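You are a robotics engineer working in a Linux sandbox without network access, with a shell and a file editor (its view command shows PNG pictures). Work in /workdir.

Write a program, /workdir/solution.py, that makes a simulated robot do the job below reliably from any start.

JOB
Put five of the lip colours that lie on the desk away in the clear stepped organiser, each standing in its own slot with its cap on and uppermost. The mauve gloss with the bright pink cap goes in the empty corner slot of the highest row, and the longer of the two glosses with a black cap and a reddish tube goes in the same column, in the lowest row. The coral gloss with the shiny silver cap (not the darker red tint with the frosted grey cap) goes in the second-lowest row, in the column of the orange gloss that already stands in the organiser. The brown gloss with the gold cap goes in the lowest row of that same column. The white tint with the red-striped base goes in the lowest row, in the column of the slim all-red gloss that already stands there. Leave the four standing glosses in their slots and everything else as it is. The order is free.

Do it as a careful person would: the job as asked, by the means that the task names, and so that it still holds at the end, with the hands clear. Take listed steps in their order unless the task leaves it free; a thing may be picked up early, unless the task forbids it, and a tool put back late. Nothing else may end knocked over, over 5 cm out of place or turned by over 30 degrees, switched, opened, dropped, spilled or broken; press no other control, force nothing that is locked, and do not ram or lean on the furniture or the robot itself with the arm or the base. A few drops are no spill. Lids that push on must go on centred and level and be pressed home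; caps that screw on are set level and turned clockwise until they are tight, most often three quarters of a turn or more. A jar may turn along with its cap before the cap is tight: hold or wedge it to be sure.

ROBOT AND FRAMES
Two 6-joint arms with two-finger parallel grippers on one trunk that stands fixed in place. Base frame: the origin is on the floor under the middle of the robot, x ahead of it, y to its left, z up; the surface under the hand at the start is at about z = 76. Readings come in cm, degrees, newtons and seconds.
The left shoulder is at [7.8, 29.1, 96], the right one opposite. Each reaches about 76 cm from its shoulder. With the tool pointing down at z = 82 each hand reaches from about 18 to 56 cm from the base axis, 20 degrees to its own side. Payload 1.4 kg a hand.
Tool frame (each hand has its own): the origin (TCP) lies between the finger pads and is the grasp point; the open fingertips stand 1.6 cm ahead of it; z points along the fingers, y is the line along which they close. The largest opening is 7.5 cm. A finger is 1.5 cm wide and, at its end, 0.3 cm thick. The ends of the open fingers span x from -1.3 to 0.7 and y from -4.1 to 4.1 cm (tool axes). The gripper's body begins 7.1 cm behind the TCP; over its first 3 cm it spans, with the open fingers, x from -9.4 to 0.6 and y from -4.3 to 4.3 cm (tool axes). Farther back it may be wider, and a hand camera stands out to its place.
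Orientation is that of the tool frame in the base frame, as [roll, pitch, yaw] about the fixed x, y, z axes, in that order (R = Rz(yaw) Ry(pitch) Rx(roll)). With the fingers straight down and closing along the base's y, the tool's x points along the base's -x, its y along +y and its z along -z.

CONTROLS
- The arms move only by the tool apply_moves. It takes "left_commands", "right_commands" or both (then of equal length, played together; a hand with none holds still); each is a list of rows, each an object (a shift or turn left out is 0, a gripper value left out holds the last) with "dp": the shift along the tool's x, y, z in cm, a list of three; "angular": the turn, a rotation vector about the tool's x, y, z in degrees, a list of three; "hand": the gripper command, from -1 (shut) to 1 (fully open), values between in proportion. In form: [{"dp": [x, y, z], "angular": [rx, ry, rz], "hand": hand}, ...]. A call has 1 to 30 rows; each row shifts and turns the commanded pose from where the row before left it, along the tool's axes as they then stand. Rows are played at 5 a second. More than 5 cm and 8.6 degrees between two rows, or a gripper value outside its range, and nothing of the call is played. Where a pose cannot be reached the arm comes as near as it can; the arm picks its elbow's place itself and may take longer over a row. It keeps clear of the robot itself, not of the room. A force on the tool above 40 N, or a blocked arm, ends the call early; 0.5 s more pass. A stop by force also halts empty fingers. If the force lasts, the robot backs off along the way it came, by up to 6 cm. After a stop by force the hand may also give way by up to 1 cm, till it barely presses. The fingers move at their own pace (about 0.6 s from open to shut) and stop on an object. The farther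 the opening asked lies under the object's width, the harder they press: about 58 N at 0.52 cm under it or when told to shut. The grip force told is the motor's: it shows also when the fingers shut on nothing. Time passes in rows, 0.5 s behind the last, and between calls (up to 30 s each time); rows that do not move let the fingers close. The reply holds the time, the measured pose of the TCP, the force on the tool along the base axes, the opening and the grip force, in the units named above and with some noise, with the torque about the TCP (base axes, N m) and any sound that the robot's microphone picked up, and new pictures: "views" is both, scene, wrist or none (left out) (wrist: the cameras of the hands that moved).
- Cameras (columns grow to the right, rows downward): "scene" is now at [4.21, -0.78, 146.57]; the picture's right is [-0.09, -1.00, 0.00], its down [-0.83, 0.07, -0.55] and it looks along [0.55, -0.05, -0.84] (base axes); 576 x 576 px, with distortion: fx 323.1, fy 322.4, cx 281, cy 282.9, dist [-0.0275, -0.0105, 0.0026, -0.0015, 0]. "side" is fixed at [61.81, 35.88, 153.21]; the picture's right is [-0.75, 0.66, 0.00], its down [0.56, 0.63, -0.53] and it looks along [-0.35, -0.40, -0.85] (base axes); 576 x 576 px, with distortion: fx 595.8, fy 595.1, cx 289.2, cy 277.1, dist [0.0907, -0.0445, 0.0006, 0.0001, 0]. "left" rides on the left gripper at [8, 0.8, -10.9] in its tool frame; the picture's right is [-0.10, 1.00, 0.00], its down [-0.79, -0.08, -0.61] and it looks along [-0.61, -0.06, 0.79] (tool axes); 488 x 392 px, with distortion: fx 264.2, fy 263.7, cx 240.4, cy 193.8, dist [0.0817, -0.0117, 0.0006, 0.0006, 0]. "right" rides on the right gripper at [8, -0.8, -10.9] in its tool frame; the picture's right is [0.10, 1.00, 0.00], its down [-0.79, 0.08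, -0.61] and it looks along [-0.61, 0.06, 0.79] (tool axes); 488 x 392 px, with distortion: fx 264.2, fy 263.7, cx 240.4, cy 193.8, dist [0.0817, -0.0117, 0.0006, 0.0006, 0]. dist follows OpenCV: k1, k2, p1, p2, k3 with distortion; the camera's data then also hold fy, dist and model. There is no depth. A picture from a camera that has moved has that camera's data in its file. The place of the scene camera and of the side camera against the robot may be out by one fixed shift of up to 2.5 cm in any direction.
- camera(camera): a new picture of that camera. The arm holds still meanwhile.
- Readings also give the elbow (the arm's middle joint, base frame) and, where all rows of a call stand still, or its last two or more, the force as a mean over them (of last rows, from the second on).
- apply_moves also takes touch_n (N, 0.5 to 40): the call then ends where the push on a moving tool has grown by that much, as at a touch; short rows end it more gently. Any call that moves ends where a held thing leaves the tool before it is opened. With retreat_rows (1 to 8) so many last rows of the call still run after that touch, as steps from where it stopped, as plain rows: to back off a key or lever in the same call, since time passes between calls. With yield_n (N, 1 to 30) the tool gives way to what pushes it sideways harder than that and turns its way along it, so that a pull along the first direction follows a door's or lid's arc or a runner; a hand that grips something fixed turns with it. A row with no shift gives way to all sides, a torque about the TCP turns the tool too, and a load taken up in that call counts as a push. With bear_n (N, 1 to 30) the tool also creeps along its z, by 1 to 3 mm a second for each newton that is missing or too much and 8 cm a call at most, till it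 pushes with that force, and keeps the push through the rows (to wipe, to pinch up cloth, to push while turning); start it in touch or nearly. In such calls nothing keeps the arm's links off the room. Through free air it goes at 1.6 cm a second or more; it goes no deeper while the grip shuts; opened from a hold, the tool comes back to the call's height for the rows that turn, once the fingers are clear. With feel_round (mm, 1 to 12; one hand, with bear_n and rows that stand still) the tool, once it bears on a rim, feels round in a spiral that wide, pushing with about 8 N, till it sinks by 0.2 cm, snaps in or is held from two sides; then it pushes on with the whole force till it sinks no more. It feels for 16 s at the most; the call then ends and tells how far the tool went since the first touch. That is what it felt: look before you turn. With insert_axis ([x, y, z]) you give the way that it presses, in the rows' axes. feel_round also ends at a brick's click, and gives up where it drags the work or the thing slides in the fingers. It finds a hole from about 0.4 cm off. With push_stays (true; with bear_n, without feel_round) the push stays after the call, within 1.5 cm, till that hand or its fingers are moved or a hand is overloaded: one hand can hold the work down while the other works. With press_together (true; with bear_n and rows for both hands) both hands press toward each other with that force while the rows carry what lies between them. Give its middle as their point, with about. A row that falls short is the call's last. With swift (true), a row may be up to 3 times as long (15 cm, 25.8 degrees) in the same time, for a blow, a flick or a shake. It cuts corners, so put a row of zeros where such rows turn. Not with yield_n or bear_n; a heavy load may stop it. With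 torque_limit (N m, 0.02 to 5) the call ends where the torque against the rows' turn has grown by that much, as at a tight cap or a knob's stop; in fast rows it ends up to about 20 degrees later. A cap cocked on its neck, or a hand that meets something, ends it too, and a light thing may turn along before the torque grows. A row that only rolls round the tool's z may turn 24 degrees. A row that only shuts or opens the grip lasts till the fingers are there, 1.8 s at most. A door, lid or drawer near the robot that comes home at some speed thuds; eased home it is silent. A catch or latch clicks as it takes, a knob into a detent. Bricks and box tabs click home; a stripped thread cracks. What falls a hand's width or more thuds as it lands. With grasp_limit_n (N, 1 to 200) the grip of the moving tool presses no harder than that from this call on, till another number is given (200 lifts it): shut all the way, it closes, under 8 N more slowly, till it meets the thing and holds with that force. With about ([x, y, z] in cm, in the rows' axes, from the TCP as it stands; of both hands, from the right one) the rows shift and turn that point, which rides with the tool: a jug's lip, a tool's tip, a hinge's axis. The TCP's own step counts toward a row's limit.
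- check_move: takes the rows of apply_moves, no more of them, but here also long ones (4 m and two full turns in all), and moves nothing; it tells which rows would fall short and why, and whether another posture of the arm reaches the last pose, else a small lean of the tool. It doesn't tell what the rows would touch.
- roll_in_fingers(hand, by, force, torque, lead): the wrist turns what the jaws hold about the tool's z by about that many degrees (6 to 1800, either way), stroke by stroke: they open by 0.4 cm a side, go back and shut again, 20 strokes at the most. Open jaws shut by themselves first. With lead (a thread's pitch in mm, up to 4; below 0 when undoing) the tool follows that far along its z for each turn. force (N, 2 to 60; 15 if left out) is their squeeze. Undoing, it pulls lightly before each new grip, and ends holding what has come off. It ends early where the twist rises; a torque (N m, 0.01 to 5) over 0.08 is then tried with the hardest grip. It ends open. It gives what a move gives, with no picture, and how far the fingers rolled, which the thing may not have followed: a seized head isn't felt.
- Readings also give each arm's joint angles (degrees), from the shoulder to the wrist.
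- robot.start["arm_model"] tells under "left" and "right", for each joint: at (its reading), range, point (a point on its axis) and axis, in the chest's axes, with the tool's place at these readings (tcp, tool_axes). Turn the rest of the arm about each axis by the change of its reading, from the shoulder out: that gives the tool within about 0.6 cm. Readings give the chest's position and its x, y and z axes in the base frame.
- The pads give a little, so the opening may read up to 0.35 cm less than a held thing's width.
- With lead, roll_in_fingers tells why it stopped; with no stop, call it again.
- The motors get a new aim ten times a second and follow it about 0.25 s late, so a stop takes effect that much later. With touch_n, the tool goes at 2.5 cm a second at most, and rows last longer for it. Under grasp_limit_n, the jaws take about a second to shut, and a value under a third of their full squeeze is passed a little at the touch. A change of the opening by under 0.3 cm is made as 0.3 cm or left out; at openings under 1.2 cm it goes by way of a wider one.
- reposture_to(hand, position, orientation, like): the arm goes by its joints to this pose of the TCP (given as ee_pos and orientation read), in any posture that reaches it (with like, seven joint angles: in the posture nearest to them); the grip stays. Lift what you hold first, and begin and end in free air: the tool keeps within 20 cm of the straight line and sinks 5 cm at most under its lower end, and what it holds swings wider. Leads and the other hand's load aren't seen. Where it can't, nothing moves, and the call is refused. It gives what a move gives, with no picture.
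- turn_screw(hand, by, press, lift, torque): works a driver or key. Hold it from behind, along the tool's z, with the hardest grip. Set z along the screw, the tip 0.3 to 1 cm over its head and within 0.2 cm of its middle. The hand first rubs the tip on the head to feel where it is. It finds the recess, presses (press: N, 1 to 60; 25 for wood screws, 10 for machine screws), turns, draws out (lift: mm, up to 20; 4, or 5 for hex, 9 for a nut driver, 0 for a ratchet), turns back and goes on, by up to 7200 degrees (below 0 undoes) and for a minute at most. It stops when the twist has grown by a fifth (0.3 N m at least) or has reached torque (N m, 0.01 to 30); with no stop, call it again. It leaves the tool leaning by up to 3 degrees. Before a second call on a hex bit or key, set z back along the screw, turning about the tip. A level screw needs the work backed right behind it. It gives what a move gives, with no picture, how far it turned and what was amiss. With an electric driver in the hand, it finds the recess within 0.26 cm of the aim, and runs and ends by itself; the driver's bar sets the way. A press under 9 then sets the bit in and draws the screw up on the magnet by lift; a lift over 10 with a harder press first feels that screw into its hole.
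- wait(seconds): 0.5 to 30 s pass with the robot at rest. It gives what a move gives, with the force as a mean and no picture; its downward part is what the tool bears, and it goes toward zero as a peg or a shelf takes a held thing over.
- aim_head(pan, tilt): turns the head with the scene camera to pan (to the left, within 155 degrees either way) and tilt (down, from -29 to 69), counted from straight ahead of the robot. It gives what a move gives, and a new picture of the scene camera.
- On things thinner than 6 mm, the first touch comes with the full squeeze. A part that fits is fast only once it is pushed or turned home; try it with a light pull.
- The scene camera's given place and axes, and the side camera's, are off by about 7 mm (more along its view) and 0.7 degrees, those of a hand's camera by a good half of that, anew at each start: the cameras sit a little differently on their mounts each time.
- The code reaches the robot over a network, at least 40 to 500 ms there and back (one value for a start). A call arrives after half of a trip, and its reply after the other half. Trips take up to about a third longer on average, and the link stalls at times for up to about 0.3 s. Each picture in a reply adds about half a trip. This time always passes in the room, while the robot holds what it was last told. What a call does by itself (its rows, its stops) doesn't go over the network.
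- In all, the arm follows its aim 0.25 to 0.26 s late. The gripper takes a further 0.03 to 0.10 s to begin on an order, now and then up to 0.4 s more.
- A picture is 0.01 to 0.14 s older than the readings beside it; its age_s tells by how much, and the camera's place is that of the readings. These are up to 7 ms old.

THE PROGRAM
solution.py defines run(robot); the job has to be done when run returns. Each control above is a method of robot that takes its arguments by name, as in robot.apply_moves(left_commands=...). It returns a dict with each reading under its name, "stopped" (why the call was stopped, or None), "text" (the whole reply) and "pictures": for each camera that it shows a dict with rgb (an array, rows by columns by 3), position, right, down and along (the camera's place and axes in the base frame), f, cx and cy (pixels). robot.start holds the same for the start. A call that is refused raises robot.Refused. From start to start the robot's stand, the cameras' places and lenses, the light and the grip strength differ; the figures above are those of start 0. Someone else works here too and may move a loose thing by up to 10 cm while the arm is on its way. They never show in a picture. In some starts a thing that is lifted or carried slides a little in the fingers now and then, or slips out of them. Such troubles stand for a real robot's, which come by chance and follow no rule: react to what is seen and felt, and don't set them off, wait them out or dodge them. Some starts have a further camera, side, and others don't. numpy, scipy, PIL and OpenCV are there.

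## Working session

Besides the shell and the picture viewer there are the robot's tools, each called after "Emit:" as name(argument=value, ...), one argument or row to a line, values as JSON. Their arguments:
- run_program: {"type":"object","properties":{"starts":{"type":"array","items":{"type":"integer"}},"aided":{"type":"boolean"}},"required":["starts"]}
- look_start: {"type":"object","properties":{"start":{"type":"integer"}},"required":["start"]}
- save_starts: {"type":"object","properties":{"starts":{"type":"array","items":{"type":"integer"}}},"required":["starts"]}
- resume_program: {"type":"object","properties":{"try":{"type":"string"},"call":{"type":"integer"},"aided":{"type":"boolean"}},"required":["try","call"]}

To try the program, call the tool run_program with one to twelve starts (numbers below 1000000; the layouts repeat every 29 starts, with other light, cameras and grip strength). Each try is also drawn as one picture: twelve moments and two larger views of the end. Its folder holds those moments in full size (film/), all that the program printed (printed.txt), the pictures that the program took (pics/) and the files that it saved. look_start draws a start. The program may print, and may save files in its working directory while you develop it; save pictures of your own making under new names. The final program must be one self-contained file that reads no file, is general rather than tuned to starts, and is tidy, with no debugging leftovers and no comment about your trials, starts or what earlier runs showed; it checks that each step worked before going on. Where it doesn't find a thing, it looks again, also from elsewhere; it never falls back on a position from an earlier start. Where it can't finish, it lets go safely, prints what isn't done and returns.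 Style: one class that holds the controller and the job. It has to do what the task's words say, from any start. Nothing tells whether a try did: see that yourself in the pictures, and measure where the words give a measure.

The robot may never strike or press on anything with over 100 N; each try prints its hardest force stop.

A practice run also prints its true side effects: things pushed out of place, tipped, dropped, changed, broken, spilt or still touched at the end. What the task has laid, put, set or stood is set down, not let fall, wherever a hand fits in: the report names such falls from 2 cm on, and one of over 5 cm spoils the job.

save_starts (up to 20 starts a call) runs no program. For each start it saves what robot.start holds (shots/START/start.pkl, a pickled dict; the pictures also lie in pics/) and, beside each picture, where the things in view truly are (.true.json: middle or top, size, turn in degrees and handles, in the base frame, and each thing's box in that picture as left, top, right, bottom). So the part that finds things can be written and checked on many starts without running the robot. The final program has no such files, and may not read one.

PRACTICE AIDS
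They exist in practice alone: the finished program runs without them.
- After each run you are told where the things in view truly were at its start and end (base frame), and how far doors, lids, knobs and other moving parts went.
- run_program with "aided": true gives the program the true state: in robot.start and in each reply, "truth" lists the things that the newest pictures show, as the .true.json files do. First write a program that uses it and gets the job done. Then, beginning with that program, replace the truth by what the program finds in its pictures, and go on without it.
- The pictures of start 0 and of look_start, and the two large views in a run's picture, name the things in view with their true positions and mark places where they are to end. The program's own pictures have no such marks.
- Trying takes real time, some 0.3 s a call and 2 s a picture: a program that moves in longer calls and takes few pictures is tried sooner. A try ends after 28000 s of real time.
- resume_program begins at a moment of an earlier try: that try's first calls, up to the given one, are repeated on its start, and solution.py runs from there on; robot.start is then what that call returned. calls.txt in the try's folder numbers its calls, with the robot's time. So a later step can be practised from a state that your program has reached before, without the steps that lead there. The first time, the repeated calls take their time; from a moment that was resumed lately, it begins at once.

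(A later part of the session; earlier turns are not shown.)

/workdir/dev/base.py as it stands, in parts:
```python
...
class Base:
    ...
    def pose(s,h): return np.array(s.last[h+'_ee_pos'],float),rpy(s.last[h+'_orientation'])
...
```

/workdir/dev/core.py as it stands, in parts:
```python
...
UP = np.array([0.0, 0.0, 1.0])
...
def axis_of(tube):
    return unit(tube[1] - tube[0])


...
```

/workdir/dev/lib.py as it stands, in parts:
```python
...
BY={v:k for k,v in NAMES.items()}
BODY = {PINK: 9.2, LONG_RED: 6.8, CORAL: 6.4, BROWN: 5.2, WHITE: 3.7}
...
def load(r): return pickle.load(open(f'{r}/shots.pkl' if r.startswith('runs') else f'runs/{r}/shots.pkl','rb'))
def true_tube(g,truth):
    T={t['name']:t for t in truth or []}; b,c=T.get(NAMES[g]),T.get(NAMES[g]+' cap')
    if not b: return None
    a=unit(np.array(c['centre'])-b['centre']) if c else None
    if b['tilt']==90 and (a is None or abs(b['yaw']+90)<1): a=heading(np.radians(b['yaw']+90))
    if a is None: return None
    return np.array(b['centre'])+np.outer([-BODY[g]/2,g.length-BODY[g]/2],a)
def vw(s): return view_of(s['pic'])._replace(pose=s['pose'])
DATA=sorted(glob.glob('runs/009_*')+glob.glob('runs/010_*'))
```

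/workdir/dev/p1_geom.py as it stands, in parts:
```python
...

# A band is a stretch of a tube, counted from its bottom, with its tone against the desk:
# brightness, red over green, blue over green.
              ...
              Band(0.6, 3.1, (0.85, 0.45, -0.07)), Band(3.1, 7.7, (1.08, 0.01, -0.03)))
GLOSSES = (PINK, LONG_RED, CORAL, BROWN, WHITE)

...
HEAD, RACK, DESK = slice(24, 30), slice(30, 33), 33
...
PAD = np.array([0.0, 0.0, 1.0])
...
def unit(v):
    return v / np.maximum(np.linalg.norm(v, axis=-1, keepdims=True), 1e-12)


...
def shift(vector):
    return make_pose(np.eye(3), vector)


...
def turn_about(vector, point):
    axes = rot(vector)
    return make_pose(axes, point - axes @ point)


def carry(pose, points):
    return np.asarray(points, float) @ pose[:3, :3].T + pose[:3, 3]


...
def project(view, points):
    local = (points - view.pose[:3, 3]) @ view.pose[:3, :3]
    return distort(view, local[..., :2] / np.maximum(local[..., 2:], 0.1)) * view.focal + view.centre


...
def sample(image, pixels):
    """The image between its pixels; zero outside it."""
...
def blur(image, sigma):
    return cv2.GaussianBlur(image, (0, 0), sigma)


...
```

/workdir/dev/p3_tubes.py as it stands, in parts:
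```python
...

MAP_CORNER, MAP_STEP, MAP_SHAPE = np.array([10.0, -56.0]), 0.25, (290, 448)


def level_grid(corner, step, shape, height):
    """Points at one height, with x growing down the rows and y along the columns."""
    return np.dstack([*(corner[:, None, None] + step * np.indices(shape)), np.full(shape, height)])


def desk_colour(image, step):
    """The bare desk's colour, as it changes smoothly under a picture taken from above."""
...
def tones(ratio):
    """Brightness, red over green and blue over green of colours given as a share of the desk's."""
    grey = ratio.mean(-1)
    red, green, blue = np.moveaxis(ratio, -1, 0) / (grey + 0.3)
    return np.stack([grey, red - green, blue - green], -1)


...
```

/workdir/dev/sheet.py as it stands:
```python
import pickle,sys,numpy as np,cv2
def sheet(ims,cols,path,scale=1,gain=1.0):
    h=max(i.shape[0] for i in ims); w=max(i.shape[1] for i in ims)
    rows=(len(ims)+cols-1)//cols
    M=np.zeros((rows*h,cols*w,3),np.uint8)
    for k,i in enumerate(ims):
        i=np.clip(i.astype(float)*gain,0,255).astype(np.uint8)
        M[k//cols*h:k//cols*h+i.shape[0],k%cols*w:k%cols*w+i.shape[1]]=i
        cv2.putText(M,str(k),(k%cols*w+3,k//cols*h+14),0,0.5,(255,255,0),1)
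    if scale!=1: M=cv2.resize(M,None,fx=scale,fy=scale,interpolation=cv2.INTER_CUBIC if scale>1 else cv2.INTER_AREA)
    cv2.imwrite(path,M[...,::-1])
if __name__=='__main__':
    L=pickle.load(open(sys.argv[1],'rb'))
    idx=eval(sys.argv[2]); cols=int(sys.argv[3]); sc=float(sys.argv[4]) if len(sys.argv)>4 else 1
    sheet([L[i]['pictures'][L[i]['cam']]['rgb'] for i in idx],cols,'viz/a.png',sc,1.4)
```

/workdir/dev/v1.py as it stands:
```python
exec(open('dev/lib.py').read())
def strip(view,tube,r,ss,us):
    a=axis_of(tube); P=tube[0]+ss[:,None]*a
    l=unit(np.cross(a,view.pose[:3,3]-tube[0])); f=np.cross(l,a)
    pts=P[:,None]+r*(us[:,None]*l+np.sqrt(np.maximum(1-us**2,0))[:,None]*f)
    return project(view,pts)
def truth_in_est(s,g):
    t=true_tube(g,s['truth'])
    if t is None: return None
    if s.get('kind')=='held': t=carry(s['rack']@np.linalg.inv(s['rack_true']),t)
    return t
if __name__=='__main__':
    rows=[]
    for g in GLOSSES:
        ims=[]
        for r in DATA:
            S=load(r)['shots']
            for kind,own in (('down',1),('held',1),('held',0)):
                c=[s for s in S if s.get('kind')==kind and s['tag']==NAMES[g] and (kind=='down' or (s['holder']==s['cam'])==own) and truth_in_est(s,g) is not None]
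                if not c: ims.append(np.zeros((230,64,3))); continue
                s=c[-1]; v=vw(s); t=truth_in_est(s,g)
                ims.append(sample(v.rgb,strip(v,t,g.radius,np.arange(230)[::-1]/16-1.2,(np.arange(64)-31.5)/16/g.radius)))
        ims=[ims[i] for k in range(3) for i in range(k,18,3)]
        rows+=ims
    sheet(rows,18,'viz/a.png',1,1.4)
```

```bash
cd /workdir
cat > dev/p3b_match.py <<'E'


def toned(view):
    """The view with each pixel's tone against the desk or wall round it, in place of its colour."""
    return view._replace(rgb=tones(blur(view.rgb, 0.8) / desk_colour(view.rgb, 0.1)).astype(np.float32))


def likeness(tone, band):
    return np.exp(-0.5 * (((tone - np.float32(band.tone)) / np.float32(band.spread)) ** 2).sum(-1))


def tube_evidence(view, gloss, tubes):
    """For each guess, the share of the gloss's length that shows its colour between two edges."""
    tubes = np.float32(tubes)
    axis = unit(tubes[:, 1] - tubes[:, 0])
    across = unit(np.cross(axis, np.float32(view.pose[:3, 3]) - tubes[:, 0]))
    outline = ACROSS[:, None] * across[:, None] + BULGE[:, None] * np.cross(across, axis)[:, None]
    evidence = 0.0
    for band in (gloss.body, gloss.cap):
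        count = int((band.end - band.start) / 0.4)
        step = (band.end - band.start) / count
        stations = band.start + step * (np.arange(-2, count + 2, dtype=np.float32) + 0.5)
        middles = tubes[:, :1] + stations[:, None] * axis[:, None]
        tone = sample(view.rgb, project(view, middles[:, :, None] + band.radius * outline[:, None]))
        contrast = sum(np.abs(tone[:, :, inner] - tone[:, :, outer]) @ EDGE_WEIGHTS
                       for inner, outer in (([2, 6], [1, 7]), ([3, 5], [0, 8])))
        edges = np.sqrt((contrast / (contrast + 0.35)).prod(-1))
        shown = likeness(tone[:, :, 3:6].mean(2), band) * edges
        evidence = evidence + step * shown @ np.r_[-0.5, -1, np.ones(count), -1, -0.5]
    return evidence / gloss.length


def climb(score, guesses, step, random):
    """The best of these guesses after rounds of ever smaller random changes, and its score."""
    for shrink in 0.7 ** np.arange(9):
        best = guesses[np.argsort(-score(guesses))[:20]]
        guesses = np.r_[best, best.repeat(15, 0) + shrink * step * random.normal(size=(300, len(step)))]
    scores = score(guesses)
    return guesses[scores.argmax()], scores.max()


def find_lying(view, gloss, height, random):
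    """The place on the desk where the gloss most likely lies, and the evidence for it."""
    def tubes(guesses):
        axis = np.c_[np.cos(guesses[:, 2]), np.sin(guesses[:, 2]), np.zeros(len(guesses))]
        ends = np.array([0, gloss.length]) - (gloss.body.start + gloss.body.end) / 2
        return np.c_[guesses[:, :2], np.full(len(guesses), height)][:, None] + ends[:, None] * axis[:, None]

    view, grid = toned(view), level_grid(MAP_CORNER, MAP_STEP, MAP_SHAPE, height)
    alike = blur(likeness(sample(view.rgb, project(view, grid)), gloss.body), 1.5)
    ridge = (alike - blur(alike, 5)) * (alike >= cv2.dilate(alike, np.ones((3, 3))) - 0.02)
    places = grid.reshape(-1, 3)[np.argsort(-ridge.ravel())[:300:2], :2]
    guesses = np.array([[x, y, yaw] for x, y in places for yaw in np.radians(range(0, 360, 12))])
    best, evidence = climb(lambda guesses: tube_evidence(view, gloss, tubes(guesses)), guesses,
                           np.array([0.5, 0.5, 0.08]), random)
    return tubes(best[None])[0], evidence
E
python - <<'E'
import re
s=open('/workdir/dev/p1_geom.py').read()
a=s.index('# A band is'); b=s.index('GLOSSES =')
s=s[:a]+'''# A band is a stretch of a tube, counted from its bottom, with its tone against the desk (brightness,
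# red over green, blue over green) and how much that varies. A gloss is gripped so far from its bottom.
Band = namedtuple("Band", "start end radius tone spread")
Gloss = namedtuple("Gloss", "name length radius grip body cap")
PINK = Gloss("mauve gloss with the pink cap", 12.45, 0.70, 6.6,
             Band(0.15, 9.1, 0.65, (0.50, 0.19, 0.01), (0.2, 0.08, 0.06)),
             Band(9.1, 12.45, 0.68, (0.98, 0.29, 0.09), (0.25, 0.10, 0.06)))
LONG_RED = Gloss("long gloss with the black cap", 10.05, 0.80, 7.1,
                 Band(0.55, 6.1, 0.68, (0.62, 0.36, -0.03), (0.22, 0.10, 0.06)),
                 Band(6.1, 10.05, 0.78, (0.22, 0.02, -0.04), (0.14, 0.08, 0.10)))
CORAL = Gloss("coral gloss with the silver cap", 10.1, 0.75, 6.9,
              Band(0.65, 5.7, 0.62, (0.68, 0.45, -0.07), (0.22, 0.12, 0.06)),
              Band(5.7, 10.1, 0.75, (1.00, 0.03, -0.04), (0.35, 0.06, 0.06)))
BROWN = Gloss("brown gloss with the gold cap", 7.9, 0.82, 6.1,
              Band(0.15, 4.7, 0.78, (0.37, 0.10, -0.09), (0.16, 0.06, 0.06)),
              Band(4.7, 7.9, 0.82, (0.58, 0.18, -0.46), (0.3, 0.10, 0.16)))
WHITE = Gloss("white tint with the striped base", 7.7, 0.90, 5.9,
              Band(0.6, 3.1, 0.9, (0.85, 0.45, -0.07), (0.25, 0.25, 0.08)),
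              Band(3.1, 7.7, 0.9, (1.08, 0.01, -0.03), (0.25, 0.05, 0.05)))
'''+s[b:]
open('/workdir/dev/p1_geom.py','w').write(s)
s=open('/workdir/dev/p3_tubes.py').read()
s=s.replace('''(290, 448)
''','''(290, 448)
# Where a tube is sampled from side to side, in radii, and how far its surface comes forward there.
ACROSS = np.float32([-1.55, -1.2, -0.8, -0.45, 0, 0.45, 0.8, 1.2, 1.55])
BULGE = np.sqrt(np.maximum(1 - ACROSS ** 2, 0))
EDGE_WEIGHTS = np.float32([1, 2, 2])
''')
s+=open('/workdir/dev/p3b_match.py').read()
open('/workdir/dev/p3_tubes.py','w').write(s)
E
rm dev/p3b_match.py
cat > dev/v3.py <<'E'
exec(open('dev/lib.py').read())
rng=np.random.default_rng(0)
for r in DATA:
    S=load(r)['shots']; s=[s for s in S if s.get('kind')=='survey'][0]; out=[]
    for g in GLOSSES:
        t0=time.time(); t,e=find_lying(vw(s),g,s['state'][DESK]+g.radius,rng); tt=true_tube(g,s['truth'])
        out.append(f"{e:.2f} {(t-tt)[:,:2].ravel().round(1)}")
    print(r,' | '.join(out),'%.1fs'%(time.time()-t0))
E
python dev/v3.py
```

```text
runs/009_start0 0.59 [-0.4 -0.2 -0.4 -0.2] | 0.53 [-0.2 -0.2 -0.2 -0.1] | 0.49 [-0.1 -0.2 -0.1 -0.1] | 0.63 [-0.3 -0.  -0.3 -0. ] | 0.47 [-0.2 -0.1 -0.2 -0.4] 0.3s
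runs/009_start3 0.57 [1.2 0.5 1.2 0.7] | 0.45 [1.4 0.5 1.4 0.6] | 0.44 [1.7 0.6 1.7 0.6] | 0.58 [1.4 0.6 1.4 0.7] | 0.42 [1.5 0.6 1.5 0.3] 0.3s
runs/010_start1 0.58 [1.2 0.2 1.2 0. ] | 0.53 [1.3 0.1 1.3 0.2] | 0.50 [ 1.3  0.2  1.3 -0. ] | 0.62 [1.  0.2 1.  0.1] | 0.49 [ 1.3  0.2  1.3 -0.2] 0.3s
runs/010_start2 0.60 [-0.7 -0.8 -0.7 -0.7] | 0.53 [-0.5 -0.8 -0.5 -0.6] | 0.48 [-0.3 -0.5 -0.3 -0.5] | 0.63 [-0.5 -0.4 -0.5 -0.2] | 0.49 [-0.5 -0.6 -0.5 -0.7] 0.4s
runs/010_start4 0.60 [-0.1  0.2 -0.1  0.2] | 0.51 [-0.1  0.2 -0.1  0.3] | 0.48 [-0.   0.3 -0.  -0. ] | 0.62 [-0.3  0.2 -0.3  0.3] | 0.50 [ 0.   0.2  0.  -0.2] 0.3s
runs/010_start7 0.54 [0.2 0.1 0.2 0.2] | 0.44 [0.3 0.1 0.3 0.3] | 0.39 [0.6 0.2 0.6 0.3] | 0.54 [0.3 0.2 0.3 0.3] | 0.46 [ 0.4  0.4  0.4 -0.2] 0.3s
```

```bash
cd /workdir && cat > dev/v3.py <<'E'
exec(open('dev/lib.py').read())
rng=np.random.default_rng(0)
for r in DATA:
    S=load(r)['shots']; s=[s for s in S if s.get('kind')=='survey'][0]; out=[]
    for g in GLOSSES:
        v=vw(s); t,e=find_lying(v,g,s['state'][DESK]+g.radius,rng)
        px=project(v,t).round().astype(int); m=cv2.line(np.zeros(v.rgb.shape[:2],np.uint8),px[0].tolist(),px[1].tolist(),1,17)
        v2=v._replace(rgb=cv2.inpaint(v.rgb.astype(np.uint8),m,3,0).astype(np.float32))
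        t2,e2=find_lying(v2,g,s['state'][DESK]+g.radius,rng)
        out.append(f"{e:.2f} gone {e2:.2f} {(t2.mean(0)-s['rack'][:3,3])[:2].round()}")
    print(r,' | '.join(out))
    s=[s for s in S if s.get('kind')=='survey'][-1]; out=[]
    for g in GLOSSES:
        t2,e2=find_lying(vw(s),g,s['state'][DESK]+g.radius,rng); out.append(f"{e2:.2f} {(t2.mean(0)-s['rack'][:3,3])[:2].round()}")
    print('   last survey',' | '.join(out))
    out=[]
    for i,s in enumerate(S):
        if s.get('kind')=='down':
            g=BY[s['tag']]; t,e=find_lying(vw(s),g,s['state'][DESK]+g.radius,rng); tt=true_tube(g,s['truth'])
            if tt is None: out.append(f'{i}:{e:.2f} none'); continue
            d=(t-tt).mean(0); a=axis_of(tt)
            out.append(f"{i}{g.name[0]}:{e:.2f} {d@a:.1f} {d@np.cross(UP,a):.1f} {np.degrees(np.cross(a,axis_of(t))[2]):.0f}{'' if axis_of(t)@a>0 else 'REV'}")
    print('   ',' | '.join(out))
E
python dev/v3.py
```

```text
runs/009_start0 0.59 gone 0.30 [ 20. -56.] | 0.53 gone 0.31 [-30.  -9.] | 0.49 gone 0.32 [16. -1.] | 0.63 gone 0.27 [ 23. -39.] | 0.47 gone 0.32 [14. -0.]
   last survey 0.44 [10.  7.] | 0.30 [-4. 16.] | 0.32 [13. -2.] | 0.25 [ 23. -39.] | 0.45 [-26.  -2.]
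    10m:0.64 -0.6 0.1 -1 | 11m:0.63 -0.7 0.1 -1 | 13m:0.68 -0.2 0.6 -1 | 14m:0.70 -0.3 0.5 -1 | 21l:0.60 -0.7 0.2 1 | 22l:0.62 -0.8 0.2 0 | 24l:0.60 -0.2 0.8 2 | 25l:0.61 -0.3 0.7 2 | 32c:0.66 -0.5 -0.1 -0 | 33c:0.67 -0.6 -0.1 -0 | 35c:0.64 -0.2 -0.6 -1 | 36c:0.66 -0.3 -0.5 -1 | 43b:0.69 -0.7 -0.0 1 | 44b:0.71 -0.6 -0.1 -2 | 46b:0.71 -0.5 -0.7 -2 | 47b:0.72 -0.4 -0.5 2 | 54w:0.57 -0.7 -0.1 -1 | 55w:0.48 -0.7 -0.1 -0 | 57w:0.54 -0.4 -0.7 0 | 58w:0.43 -0.4 -0.9 -2
runs/009_start3 0.57 gone 0.35 [12. -1.] | 0.45 gone 0.31 [-30. -10.] | 0.44 gone 0.27 [-5.  4.] | 0.58 gone 0.26 [-49. -36.] | 0.42 gone 0.32 [12. -6.]
   last survey 0.46 [15.  7.] | 0.40 [1. 7.] | 0.25 [-5.  5.] | 0.31 [-1. -6.] | 0.40 [-25.  -2.]
    10m:0.65 0.1 0.5 0 | 11m:0.64 -0.0 0.4 0 | 13m:0.68 0.6 0.6 -1 | 14m:0.67 0.6 0.5 -1 | 21l:0.62 0.0 0.6 2 | 22l:0.60 -0.1 0.5 2 | 24l:0.62 0.8 0.6 -1 | 25l:0.61 0.7 0.6 -1 | 34c:0.67 0.1 0.2 1 | 35c:0.67 0.1 0.3 2 | 37c:0.63 -1.1 0.3 2 | 38c:0.64 -1.1 0.3 1 | 51b:0.70 -0.3 0.6 4 | 52b:0.70 -0.4 0.5 1 | 54b:0.68 -0.4 0.4 -0 | 55b:0.66 -0.4 0.3 -0 | 57b:0.68 -1.0 0.3 1 | 58b:0.69 -1.1 0.4 2 | 65w:0.56 0.0 0.4 3 | 66w:0.53 0.3 0.4 2 | 68w:0.55 -1.0 0.4 0 | 69w:0.44 -1.0 0.5 1
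runs/010_start1 0.58 gone 0.33 [12. -2.] | 0.53 gone 0.31 [-30.  -9.] | 0.50 gone 0.30 [18. -3.] | 0.62 gone 0.19 [-7. 17.] | 0.49 gone 0.32 [18. -1.]
   last survey 0.44 [13.  6.] | 0.29 [10. -2.] | 0.29 [18. -3.] | 0.32 [-1. -7.] | 0.46 [-25.  -1.]
    10m:0.67 -0.4 0.1 -1 | 11m:0.66 -0.4 0.1 -1 | 13m:0.68 -0.3 0.2 0 | 14m:0.70 -0.3 0.2 0 | 21l:0.60 -0.5 0.0 1 | 22l:0.58 -0.5 0.1 1 | 24l:0.57 -0.2 0.3 1 | 25l:0.58 -0.3 0.3 1 | 32c:0.66 -0.3 -0.1 -1 | 33c:0.63 -0.3 -0.0 -1 | 35c:0.63 -0.1 -0.7 1 | 36c:0.63 -0.1 -0.5 1 | 43b:0.62 -0.6 -0.1 1 | 44b:0.62 -0.6 -0.2 -1 | 46b:0.66 -0.3 -0.7 2 | 47b:0.66 -0.3 -0.5 2 | 54w:0.56 -0.3 -0.1 -1 | 55w:0.51 -0.3 -0.5 0 | 57w:0.54 -0.4 -0.7 -0 | 58w:0.44 -0.3 -0.8 -8
runs/010_start2 0.60 gone 0.28 [  0. -11.] | 0.53 gone 0.33 [-6. 16.] | 0.48 gone 0.33 [-29.  -1.] | 0.63 gone 0.17 [-7. 16.] | 0.49 gone 0.31 [14.  1.]
   last survey 0.46 [10.  7.] | 0.38 [-3.  7.] | 0.29 [13. -2.] | 0.33 [-4. -6.] | 0.47 [-27.  -2.]
    10m:0.63 0.4 -0.1 -1 | 11m:0.62 0.3 -0.1 -1 | 13m:0.66 -0.5 -0.8 -0 | 14m:0.68 -0.5 -0.8 -0 | 23l:0.57 0.3 0.0 1 | 24l:0.56 0.3 0.1 1 | 26l:0.57 -0.2 -0.8 -1 | 27l:0.61 -0.3 -0.9 -1 | 34c:0.68 0.5 -0.3 0 | 35c:0.68 0.5 -0.3 0 | 37c:0.64 0.3 0.2 0 | 38c:0.64 0.3 0.2 -0 | 45b:0.63 -0.0 -0.1 1 | 46b:0.64 0.0 -0.3 -1 | 48b:0.64 -0.1 0.4 2 | 49b:0.65 0.2 0.3 1 | 56w:0.55 0.8 -0.3 2 | 57w:0.48 0.8 -0.5 0 | 59w:0.56 -0.4 -1.0 0 | 60w:0.52 -0.4 -1.1 0
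runs/010_start4 0.60 gone 0.29 [ 7. -1.] | 0.51 gone 0.32 [-5. 13.] | 0.48 gone 0.31 [15. -0.] | 0.62 gone 0.28 [-52.  49.] | 0.50 gone 0.32 [12. -0.]
   last survey 0.47 [11.  7.] | 0.35 [-1.  7.] | 0.30 [15. -2.] | 0.31 [-2. -6.] | 0.48 [-26.  -2.]
    10m:0.66 -0.4 0.0 -0 | 11m:0.65 -0.5 0.0 -0 | 13m:0.69 0.0 0.6 -1 | 14m:0.69 0.1 0.6 -1 | 21l:0.61 -0.6 0.2 1 | 22l:0.61 -0.7 0.1 2 | 24l:0.61 0.0 0.9 1 | 25l:0.61 -0.2 0.8 1 | 32c:0.66 -0.4 0.2 1 | 33c:0.66 -0.5 0.1 0 | 35c:0.63 -0.6 0.0 1 | 36c:0.65 -0.7 0.0 1 | 43b:0.70 -0.6 0.3 -0 | 44b:0.66 -0.5 0.2 -2 | 46b:0.67 -0.8 0.3 -1 | 47b:0.66 -0.7 0.2 -2 | 49b:0.70 -0.9 0.2 -1 | 50b:0.72 -0.7 0.1 0 | 57w:0.58 -0.3 0.3 0 | 58w:0.50 -0.4 -0.0 1 | 60w:0.56 -0.9 0.1 -2 | 61w:0.45 -0.8 -0.1 -1
runs/010_start7 0.54 gone 0.34 [11. -0.] | 0.44 gone 0.31 [-27. -10.] | 0.39 gone 0.28 [15.  1.] | 0.54 gone 0.17 [-5. 17.] | 0.46 gone 0.30 [11. -6.]
   last survey 0.38 [12.  8.] | 0.29 [14. -0.] | 0.28 [13. -1.] | 0.27 [-2. -6.] | 0.45 [-26.  -2.]
    10m:0.65 -0.1 0.3 -0 | 11m:0.64 -0.2 0.2 -0 | 13m:0.68 -0.0 0.4 1 | 14m:0.69 0.1 0.3 1 | 21l:0.60 -0.2 0.3 2 | 22l:0.57 -0.3 0.2 2 | 24l:0.61 0.0 0.6 4 | 25l:0.61 -0.0 0.5 4 | 32c:0.68 -0.0 0.3 1 | 33c:0.68 -0.0 0.2 1 | 35c:0.64 -0.5 0.4 1 | 36c:0.65 -0.4 0.4 0 | 43b:0.70 -0.3 0.4 3 | 44b:0.71 -0.3 0.4 2 | 46b:0.67 -0.5 0.4 4 | 47b:0.68 -0.5 0.3 1 | 54w:0.54 -0.1 0.0 4 | 55w:0.52 -0.2 -0.2 1 | 57w:0.56 -0.2 0.5 0 | 58w:0.53 -0.3 0.4 0
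```

```bash
cd /workdir && cat > dev/v4.py <<'E'
exec(open('dev/v1.py').read().split("if __name__")[0])
rng=np.random.default_rng(0)
acc={}
for r in DATA:
    S=load(r)['shots']
    for i,s in enumerate(S):
        k=s.get('kind')
        if not k: continue
        g=BY[s['tag']]; v=vw(s); tt=truth_in_est(s,g)
        if tt is None: continue
        if k=='held':
            if not s['registered'] or (r.endswith('start1') and g==WHITE): continue
            t=tt; k='holder' if s['holder']==s['cam'] else 'observer'
        else: t,e=find_lying(v,g,s['state'][DESK]+g.radius,rng)
        im=sample(toned(v).rgb,strip(v,t,g.radius,np.arange(230)/16-1.2,(np.arange(64)-31.5)/16/g.radius))
        acc.setdefault((g,k),[]).append(im)
pickle.dump({(g.name,k):v for (g,k),v in acc.items()},open('/tmp/acc.pkl','wb'))
ims=[]
for g in GLOSSES:
    for k in ('survey','down','holder','observer'):
        A=np.array(acc[g,k]); line=f'{g.name[:6]} {k:8s} n{len(A)}'
        for b in (g.body,g.cap):
            hi=b.end-.3 if k in('survey','down') else min(b.end-.3,g.grip-.9)
            X=A[:,int((b.start+.3+1.2)*16):int((hi+1.2)*16),[26,32,37]].mean(2).reshape(-1,3)
            if len(X): line+=f' | {X.mean(0)} +- {X.std(0)}'
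        print(line)
        m=np.median(A,0)[::-1]; l=m[...,0]; G=l-(m[...,1]+m[...,2])*(l+.3)/3
        ims.append(np.dstack([G+m[...,1]*(l+.3),G,G+m[...,2]*(l+.3)])*170)
ims=[cv2.resize(i.astype(np.float32),None,fx=2,fy=2,interpolation=cv2.INTER_CUBIC) for i in ims]
for im in ims:
    for c in range(14): cv2.line(im,(0,int(459.5-(c+1.2)*32)),(12 if c%5 else 24,int(459.5-(c+1.2)*32)),(255,255,0),1)
sheet(ims,10,'viz/a.png',1,1)
E
python dev/v4.py
```

```text
mauve  survey   n6 | [0.53 0.16 0.01] +- [0.03 0.02 0.  ] | [0.97 0.25 0.08] +- [0.03 0.01 0.01]
mauve  down     n24 | [0.55 0.19 0.01] +- [0.08 0.02 0.01] | [0.95 0.29 0.1 ] +- [0.03 0.01 0.  ]
mauve  holder   n6 | [0.48 0.18 0.04] +- [0.03 0.02 0.01]
mauve  observer n13 | [0.55 0.18 0.02] +- [0.03 0.02 0.01]
long g survey   n6 | [ 0.61  0.3  -0.02] +- [0.01 0.02 0.  ] | [ 0.3   0.04 -0.07] +- [0.08 0.04 0.06]
long g down     n24 | [ 0.63  0.35 -0.02] +- [0.02 0.02 0.  ] | [ 0.3   0.04 -0.07] +- [0.12 0.05 0.1 ]
long g holder   n13 | [ 0.54  0.34 -0.01] +- [0.04 0.05 0.02]
long g observer n10 | [ 0.67  0.42 -0.02] +- [0.04 0.03 0.01]
coral  survey   n6 | [ 0.66  0.37 -0.06] +- [0.02 0.03 0.01] | [ 0.87  0.04 -0.04] +- [0.02 0.01 0.01]
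coral  down     n24 | [ 0.69  0.46 -0.07] +- [0.02 0.02 0.01] | [ 0.98  0.04 -0.03] +- [0.08 0.01 0.01]
coral  holder   n11 | [ 0.84  0.5  -0.06] +- [0.04 0.04 0.01]
coral  observer n15 | [ 0.6   0.41 -0.06] +- [0.02 0.05 0.01]
brown  survey   n8 | [ 0.38  0.09 -0.08] +- [0.03 0.01 0.02] | [ 0.56  0.16 -0.4 ] +- [0.04 0.01 0.03]
brown  down     n28 | [ 0.42  0.11 -0.1 ] +- [0.05 0.01 0.01] | [ 0.59  0.18 -0.47] +- [0.1  0.01 0.03]
brown  holder   n12 | [ 0.57  0.1  -0.11] +- [0.1  0.01 0.07] | [ 0.66  0.15 -0.48] +- [0.12 0.01 0.02]
brown  observer n12 | [ 0.44  0.09 -0.09] +- [0.06 0.02 0.08] | [ 0.64  0.14 -0.42] +- [0.13 0.04 0.12]
white  survey   n6 | [ 0.81  0.41 -0.07] +- [0.03 0.04 0.01] | [ 1.03  0.02 -0.03] +- [0.04 0.01 0.  ]
white  down     n24 | [ 0.83  0.53 -0.06] +- [0.11 0.18 0.01] | [ 1.02  0.01 -0.02] +- [0.05 0.   0.  ]
white  holder   n10 | [ 0.95  0.45 -0.05] +- [0.19 0.28 0.02] | [ 1.17 -0.01  0.01] +- [0.16 0.   0.01]
white  observer n11 | [ 0.83  0.41 -0.05] +- [0.16 0.18 0.01] | [ 0.99 -0.01 -0.01] +- [0.17 0.01 0.01]
```

View /workdir/viz/a.png

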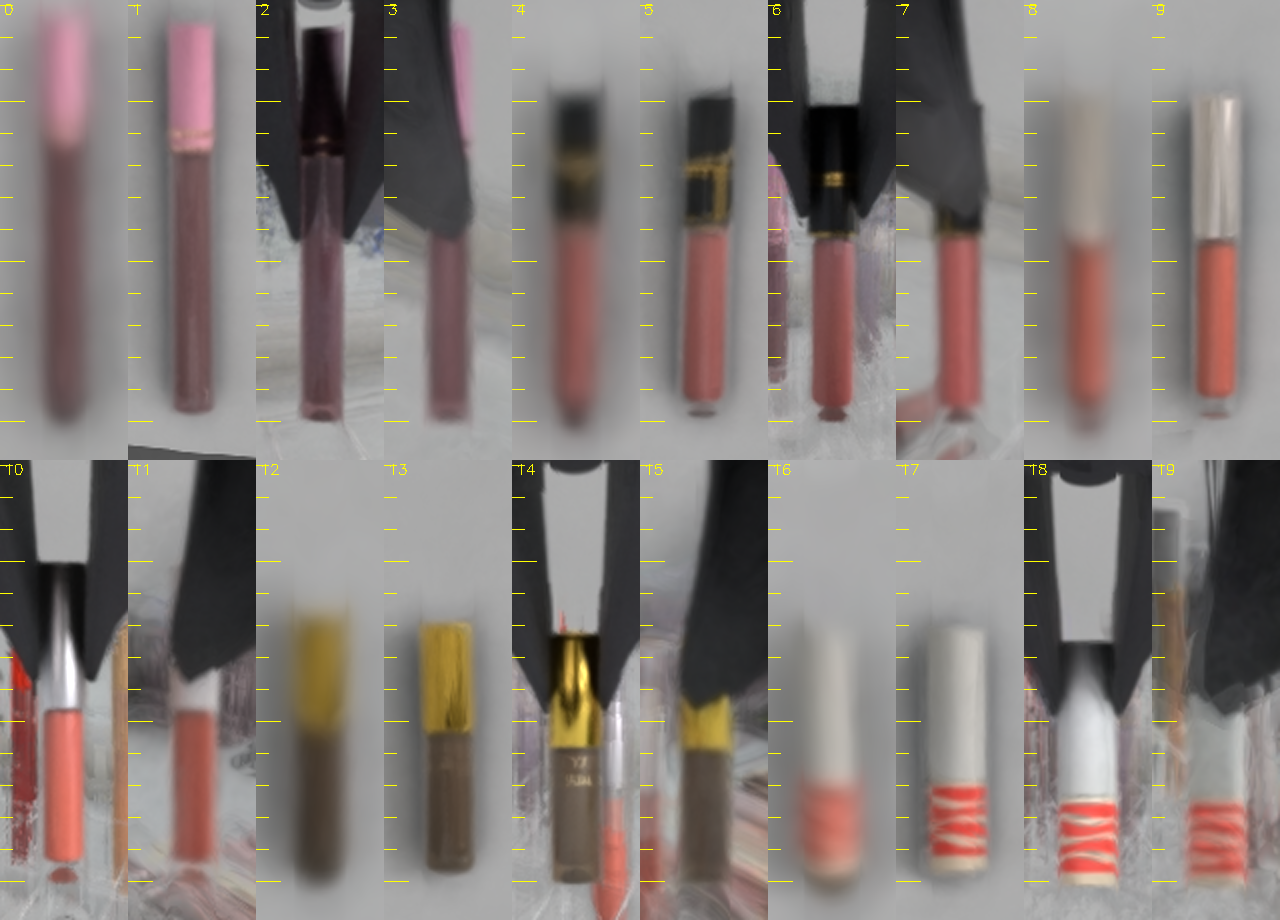

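```bash
cd /workdir && python - <<'E'
s=open('/workdir/dev/p1_geom.py').read()
a=s.index('PINK = '); b=s.index('GLOSSES =')
s=s[:a]+'''PINK = Gloss("mauve gloss with the pink cap", 12.4, 0.70, 6.6,
             Band(0.1, 8.4, 0.64, (0.52, 0.18, 0.02), (0.14, 0.055, 0.04)),
             Band(8.5, 12.3, 0.67, (0.96, 0.27, 0.09), (0.18, 0.07, 0.05)))
LONG_RED = Gloss("long gloss with the black cap", 10.0, 0.80, 7.1,
                 Band(0.5, 5.75, 0.67, (0.61, 0.35, -0.02), (0.15, 0.09, 0.04)),
                 Band(5.8, 9.9, 0.78, (0.26, 0.04, -0.06), (0.16, 0.07, 0.10)))
CORAL = Gloss("coral gloss with the silver cap", 10.0, 0.75, 6.9,
              Band(0.6, 5.3, 0.61, (0.69, 0.43, -0.06), (0.17, 0.10, 0.04)),
              Band(5.35, 9.95, 0.73, (0.93, 0.04, -0.03), (0.25, 0.05, 0.04)))
BROWN = Gloss("brown gloss with the gold cap", 7.8, 0.82, 6.1,
              Band(0.0, 4.2, 0.78, (0.45, 0.10, -0.09), (0.16, 0.04, 0.045)),
              Band(4.2, 7.75, 0.80, (0.60, 0.16, -0.44), (0.22, 0.06, 0.12)))
WHITE = Gloss("white tint with the striped base", 7.6, 0.90, 5.9,
              Band(0.25, 2.55, 0.88, (0.85, 0.48, -0.06), (0.22, 0.24, 0.04)),
              Band(2.6, 7.55, 0.88, (1.04, 0.00, -0.02), (0.18, 0.04, 0.04)))
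'''+s[b:]
open('/workdir/dev/p1_geom.py','w').write(s)
s=open('/workdir/dev/p3_tubes.py').read()
s+='''

def find_near(views, gloss, tube, pivot, spread, random):
    """The tube turned about the pivot and shifted, by about spread, to where these views show it.

    Gives the tube and the evidence for it in each view.
    """
    def tubes(guesses):
        turns = Rotation.from_rotvec(guesses[:, :3]).as_matrix()
        return (tube - pivot) @ turns.swapaxes(1, 2) + (pivot + guesses[:, 3:])[:, None]

    def score(guesses):
        evidence = sum(tube_evidence(view, gloss, tubes(guesses)) for view in views)
        return evidence - 0.004 * ((guesses / spread) ** 2).sum(1)

    views = [toned(view) for view in views]
    guesses = spread * random.normal(size=(4000, 6)) * random.uniform(0.2, 1.3, (4000, 1))
    found = tubes(climb(score, guesses, np.minimum(spread, np.repeat([0.04, 0.25], 3)), random)[0][None])
    return found[0], np.array([tube_evidence(view, gloss, found)[0] for view in views])
'''
open('/workdir/dev/p3_tubes.py','w').write(s)
E
cat > dev/v5.py <<'E'
exec(open('dev/v1.py').read().split("if __name__")[0])
rng=np.random.default_rng(0)
SL=np.array([0.03,0.2,0.03,0.9,0.3,0.9])
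PAIRS=[]
for r in DATA:
    S=load(r)['shots']
    for i,s in enumerate(S):
        if s.get('kind')=='held' and s['holder']==s['cam']:
            o=S[i+1]; g=BY[s['tag']]
            if (r.endswith('start1') and g==WHITE) or not o['registered']: continue
            tt=truth_in_est(o,g)
            if tt is None: tt=truth_in_est(s,g)
            if tt is None: continue
            # same rack frame for both
            v1=vw(s); v1=v1._replace(pose=o['rack']@np.linalg.inv(s['rack'])@v1.pose)
            T=o['tools'][s['cam']]; Ti=np.linalg.inv(T)
            PAIRS.append((r,i,g,s['registered'],[v._replace(pose=Ti@v.pose) for v in (v1,vw(o))],T,s['held'],tt))
def test(verbose=True,perturb=0):
    E=[]
    for r,i,g,reg,views,T,held,tt in PAIRS:
        t0=time.time(); h=held
        if perturb: h=carry(shift(rng.choice([-1,1])*1.5*axis_of(held))@turn_about([0,rng.choice([-1,1])*0.3,0],PAD),held)
        f,e=find_near(views,g,h,PAD,SL,rng); f=carry(T,f); d=f-tt
        mid=f[0]+axis_of(f)*BODY[g]/2-(tt[0]+axis_of(tt)*BODY[g]/2)
        tilt=np.degrees(axis_of(f)-axis_of(tt))[:2]
        if reg: E.append(np.r_[mid,d[0],tilt])
        if verbose: print(r[5:],i,g.name[:5],reg,e,'mid',mid,'bottom',d[0],'tilt',tilt.round(1),'%.1fs'%(time.time()-t0))
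    E=np.array(E); print('mean',E.mean(0),'\nstd ',E.std(0),'\nmax ',abs(E).max(0))
if __name__=='__main__': test()
E
python dev/v5.py
```

```text
009_start0 15 mauve True [0.31 0.34] mid [ 0.02 -0.18 -0.16] bottom [-0.18 -0.05 -0.16] tilt [ 2.5 -1.6] 1.0s
009_start0 17 mauve True [0.32 0.38] mid [ 0.08 -0.12 -0.16] bottom [-0.08  0.04 -0.15] tilt [ 2. -2.] 0.8s
009_start0 26 long  True [0.48 0.46] mid [-0.41 -0.14  0.04] bottom [-0.51 -0.15  0.04] tilt [1.7 0.2] 0.7s
009_start0 28 long  True [0.48 0.47] mid [-0.47 -0.11  0.09] bottom [-0.67 -0.21  0.1 ] tilt [3.2 1.6] 0.7s
009_start0 37 coral True [0.38 0.37] mid [-0.47  0.07  0.07] bottom [-0.33  0.14  0.08] tilt [-2.5 -1.2] 0.6s
009_start0 39 coral True [0.38 0.38] mid [-0.48  0.09  0.09] bottom [-0.37  0.25  0.09] tilt [-1.9 -2.9] 0.5s
009_start0 48 brown True [0.65 0.42] mid [ 0.14 -0.04 -0.23] bottom [ 0.06 -0.01 -0.23] tilt [ 1.7 -0.6] 0.6s
009_start0 50 brown True [0.65 0.44] mid [ 0.07 -0.07 -0.1 ] bottom [ 0.22 -0.11 -0.1 ] tilt [-3.4  0.9] 0.6s
009_start0 59 white True [0.37 0.37] mid [-0.51  0.18  0.01] bottom [-0.05  0.52  0.1 ] tilt [-14.4 -10.7] 0.6s
009_start0 61 white True [0.39 0.36] mid [-0.52  0.14 -0.04] bottom [-0.46  0.24 -0.04] tilt [-1.7 -3. ] 0.5s
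009_start3 15 mauve False [0.22 0.4 ] mid [ 0.08 -0.08 -0.03] bottom [-0.03 -0.02 -0.03] tilt [ 1.4 -0.7] 0.7s
009_start3 17 mauve True [0.25 0.44] mid [ 0.13 -0.09 -0.05] bottom [ 0.11 -0.11 -0.05] tilt [0.2 0.2] 0.8s
009_start3 39 coral False [0.29 0.41] mid [-0.29  0.17  0.01] bottom [-0.36  0.08  0.01] tilt [1.2 1.6] 0.7s
009_start3 41 coral False [0.32 0.42] mid [-0.41  0.13  0.05] bottom [-0.26  0.16  0.05] tilt [-2.6 -0.5] 0.7s
009_start3 43 coral False [0.31 0.42] mid [-0.3  -0.01  0.08] bottom [-0.39 -0.12  0.09] tilt [1.7 2. ] 0.7s
009_start3 45 coral False [0.32 0.4 ] mid [-0.26  0.11 -0.04] bottom [-0.34  0.04 -0.04] tilt [1.4 1.3] 0.6s
009_start3 47 coral True [0.38 0.42] mid [-0.45  0.09  0.14] bottom [-0.32  0.13  0.14] tilt [-2.4 -0.7] 0.7s
009_start3 59 brown True [0.62 0.54] mid [ 0.14 -0.01 -0.18] bottom [ 0.04  0.05 -0.18] tilt [ 2.1 -1.2] 0.4s
009_start3 61 brown True [0.64 0.54] mid [ 0.05  0.02 -0.08] bottom [ 0.06 -0.18 -0.08] tilt [-0.2  4.5] 0.4s
009_start3 70 white True [0.44 0.37] mid [-0.78  0.03  0.11] bottom [-0.61  0.09  0.11] tilt [-5.2 -1.9] 0.4s
009_start3 72 white True [0.45 0.4 ] mid [-0.35  0.15 -0.06] bottom [-0.2   0.18 -0.05] tilt [-4.6 -0.9] 0.4s
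010_start1 15 mauve False [0.29 0.32] mid [-0.04 -0.23 -0.02] bottom [-0.25 -0.31 -0.02] tilt [2.7 1. ] 0.5s
010_start1 17 mauve True [0.31 0.37] mid [-0.04 -0.15 -0.04] bottom [-0.18  0.06 -0.03] tilt [ 1.7 -2.6] 0.5s
010_start1 26 long  True [0.49 0.41] mid [-0.41 -0.1   0.02] bottom [-0.51 -0.14  0.03] tilt [1.7 0.7] 0.5s
010_start1 28 long  True [0.49 0.43] mid [-0.43 -0.    0.07] bottom [-0.66  0.02  0.07] tilt [ 3.9 -0.4] 0.5s
010_start1 37 coral True [0.35 0.35] mid [-0.42  0.19  0.01] bottom [-0.22  0.32  0.02] tilt [-3.6 -2.3] 0.5s
010_start1 39 coral True [0.34 0.38] mid [-0.48  0.09  0.15] bottom [-0.4   0.14  0.15] tilt [-1.3 -1. ] 0.5s
010_start1 48 brown True [0.55 0.44] mid [ 0.15 -0.04 -0.13] bottom [ 0.08 -0.07 -0.13] tilt [1.5 0.8] 0.5s
010_start1 50 brown True [0.55 0.48] mid [ 0.06 -0.03 -0.14] bottom [ 0.14 -0.09 -0.13] tilt [-1.8  1.2] 0.4s
010_start2 15 mauve False [0.3  0.36] mid [-0.21 -0.11  0.  ] bottom [-0.11 -0.19  0.  ] tilt [-1.2  1. ] 0.6s
010_start2 17 mauve False [0.31 0.36] mid [-0.01 -0.02  0.1 ] bottom [ 0.25 -0.07  0.1 ] tilt [-3.3  0.6] 0.9s
010_start2 19 mauve False [0.31 0.36] mid [ 0.01  0.06 -0.14] bottom [ 0.26 -0.02 -0.13] tilt [-3.1  1. ] 0.9s
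010_start2 28 long  True [0.5  0.51] mid [-0.28  0.03 -0.  ] bottom [-0.29  0.04 -0.  ] tilt [ 0.1 -0.2] 0.5s
010_start2 30 long  True [0.5  0.52] mid [-0.29  0.06 -0.04] bottom [-0.48  0.03 -0.03] tilt [3.1 0.6] 0.4s
010_start2 39 coral True [0.32 0.37] mid [-0.34  0.11  0.02] bottom [-0.14  0.11  0.02] tilt [-3.6 -0. ] 0.6s
010_start2 41 coral True [0.32 0.38] mid [-0.34  0.07  0.01] bottom [-0.02  0.16  0.01] tilt [-5.7 -1.6] 0.6s
010_start2 50 brown True [0.56 0.37] mid [ 0.1  -0.   -0.21] bottom [ 0.13 -0.05 -0.21] tilt [-0.6  1. ] 0.6s
010_start2 52 brown True [0.58 0.39] mid [ 0.04  0.   -0.18] bottom [ 0.06  0.03 -0.18] tilt [-0.4 -0.5] 0.5s
010_start2 61 white True [0.41 0.36] mid [ 0.39 -0.3  -0.1 ] bottom [ 0.38 -0.37 -0.11] tilt [0.2 2.2] 0.5s
010_start2 63 white True [0.42 0.36] mid [ 0.39 -0.28 -0.2 ] bottom [ 0.33 -0.26 -0.19] tilt [ 2.  -0.7] 0.5s
010_start4 15 mauve False [0.27 0.3 ] mid [-0.   -0.13 -0.22] bottom [-0.2  -0.04 -0.22] tilt [ 2.5 -1.2] 0.9s
010_start4 17 mauve True [0.29 0.33] mid [-0.   -0.11 -0.  ] bottom [-0.12  0.06  0.  ] tilt [ 1.4 -2.2] 0.7s
010_start4 26 long  True [0.44 0.41] mid [-0.41 -0.11  0.07] bottom [-0.43 -0.17  0.07] tilt [0.3 1.1] 0.4s
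010_start4 28 long  True [0.45 0.4 ] mid [-0.45 -0.09  0.07] bottom [-0.44 -0.16  0.07] tilt [-0.2  1.2] 0.4s
010_start4 37 coral True [0.36 0.38] mid [-0.4   0.12  0.03] bottom [-0.19  0.26  0.04] tilt [-3.7 -2.5] 0.4s
010_start4 39 coral True [0.34 0.38] mid [-0.33  0.1   0.08] bottom [-0.1   0.16  0.08] tilt [-4.1 -1. ] 0.5s
010_start4 51 brown True [0.62 0.49] mid [ 0.25 -0.02 -0.19] bottom [ 0.28 -0.07 -0.19] tilt [-0.6  1.2] 0.4s
010_start4 53 brown True [0.65 0.47] mid [ 0.04  0.06 -0.2 ] bottom [ 0.06  0.16 -0.2 ] tilt [-0.4 -2.1] 0.4s
010_start4 62 white True [0.35 0.35] mid [-0.5   0.09  0.01] bottom [-0.38  0.08  0.02] tilt [-3.6  0.4] 0.3s
010_start4 64 white True [0.39 0.36] mid [-0.54  0.19 -0.02] bottom [-0.48  0.24 -0.01] tilt [-1.8 -1.4] 0.3s
010_start4 66 white False [0.39 0.37] mid [-0.51  0.14  0.03] bottom [-0.54  0.17  0.02] tilt [ 1.1 -0.9] 0.3s
010_start7 15 mauve False [0.29 0.31] mid [-0.23 -0.15  0.01] bottom [ 0.06 -0.02  0.  ] tilt [-3.6 -1.6] 0.5s
010_start7 17 mauve True [0.31 0.32] mid [-0.06 -0.01 -0.19] bottom [ 0.08 -0.14 -0.18] tilt [-1.8  1.6] 0.5s
010_start7 26 long  True [0.48 0.47] mid [-0.34  0.02  0.11] bottom [-0.43  0.07  0.11] tilt [ 1.6 -0.9] 0.4s
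010_start7 28 long  True [0.48 0.47] mid [-0.47 -0.05  0.08] bottom [-0.64  0.03  0.08] tilt [ 2.9 -1.5] 0.4s
010_start7 37 coral True [0.35 0.36] mid [-0.35  0.06  0.18] bottom [-0.29  0.03  0.18] tilt [-1.1  0.6] 0.4s
010_start7 39 coral True [0.35 0.39] mid [-0.35  0.16  0.09] bottom [-0.24  0.28  0.1 ] tilt [-2.  -2.2] 0.4s
010_start7 48 brown True [0.61 0.47] mid [ 0.11 -0.07 -0.18] bottom [-0.03 -0.15 -0.17] tilt [3.  1.8] 0.4s
010_start7 50 brown True [0.62 0.48] mid [ 0.13 -0.02 -0.17] bottom [ 0.01 -0.1  -0.16] tilt [2.6 1.6] 0.4s
010_start7 59 white True [0.36 0.32] mid [-0.25  0.16 -0.15] bottom [-0.09  0.19 -0.15] tilt [-4.9 -1. ] 0.4s
010_start7 61 white True [0.38 0.38] mid [ 0.32 -0.58 -0.35] bottom [-0.25 -0.43 -0.26] tilt [17.7 -4.7] 0.4s
mean [-0.19 -0.01 -0.04 -0.18  0.02 -0.03 -0.42 -0.66] 
std  [0.29 0.14 0.12 0.27 0.18 0.12 4.12 2.19] 
max  [ 0.78  0.58  0.35  0.67  0.52  0.26 17.72 10.67]
```

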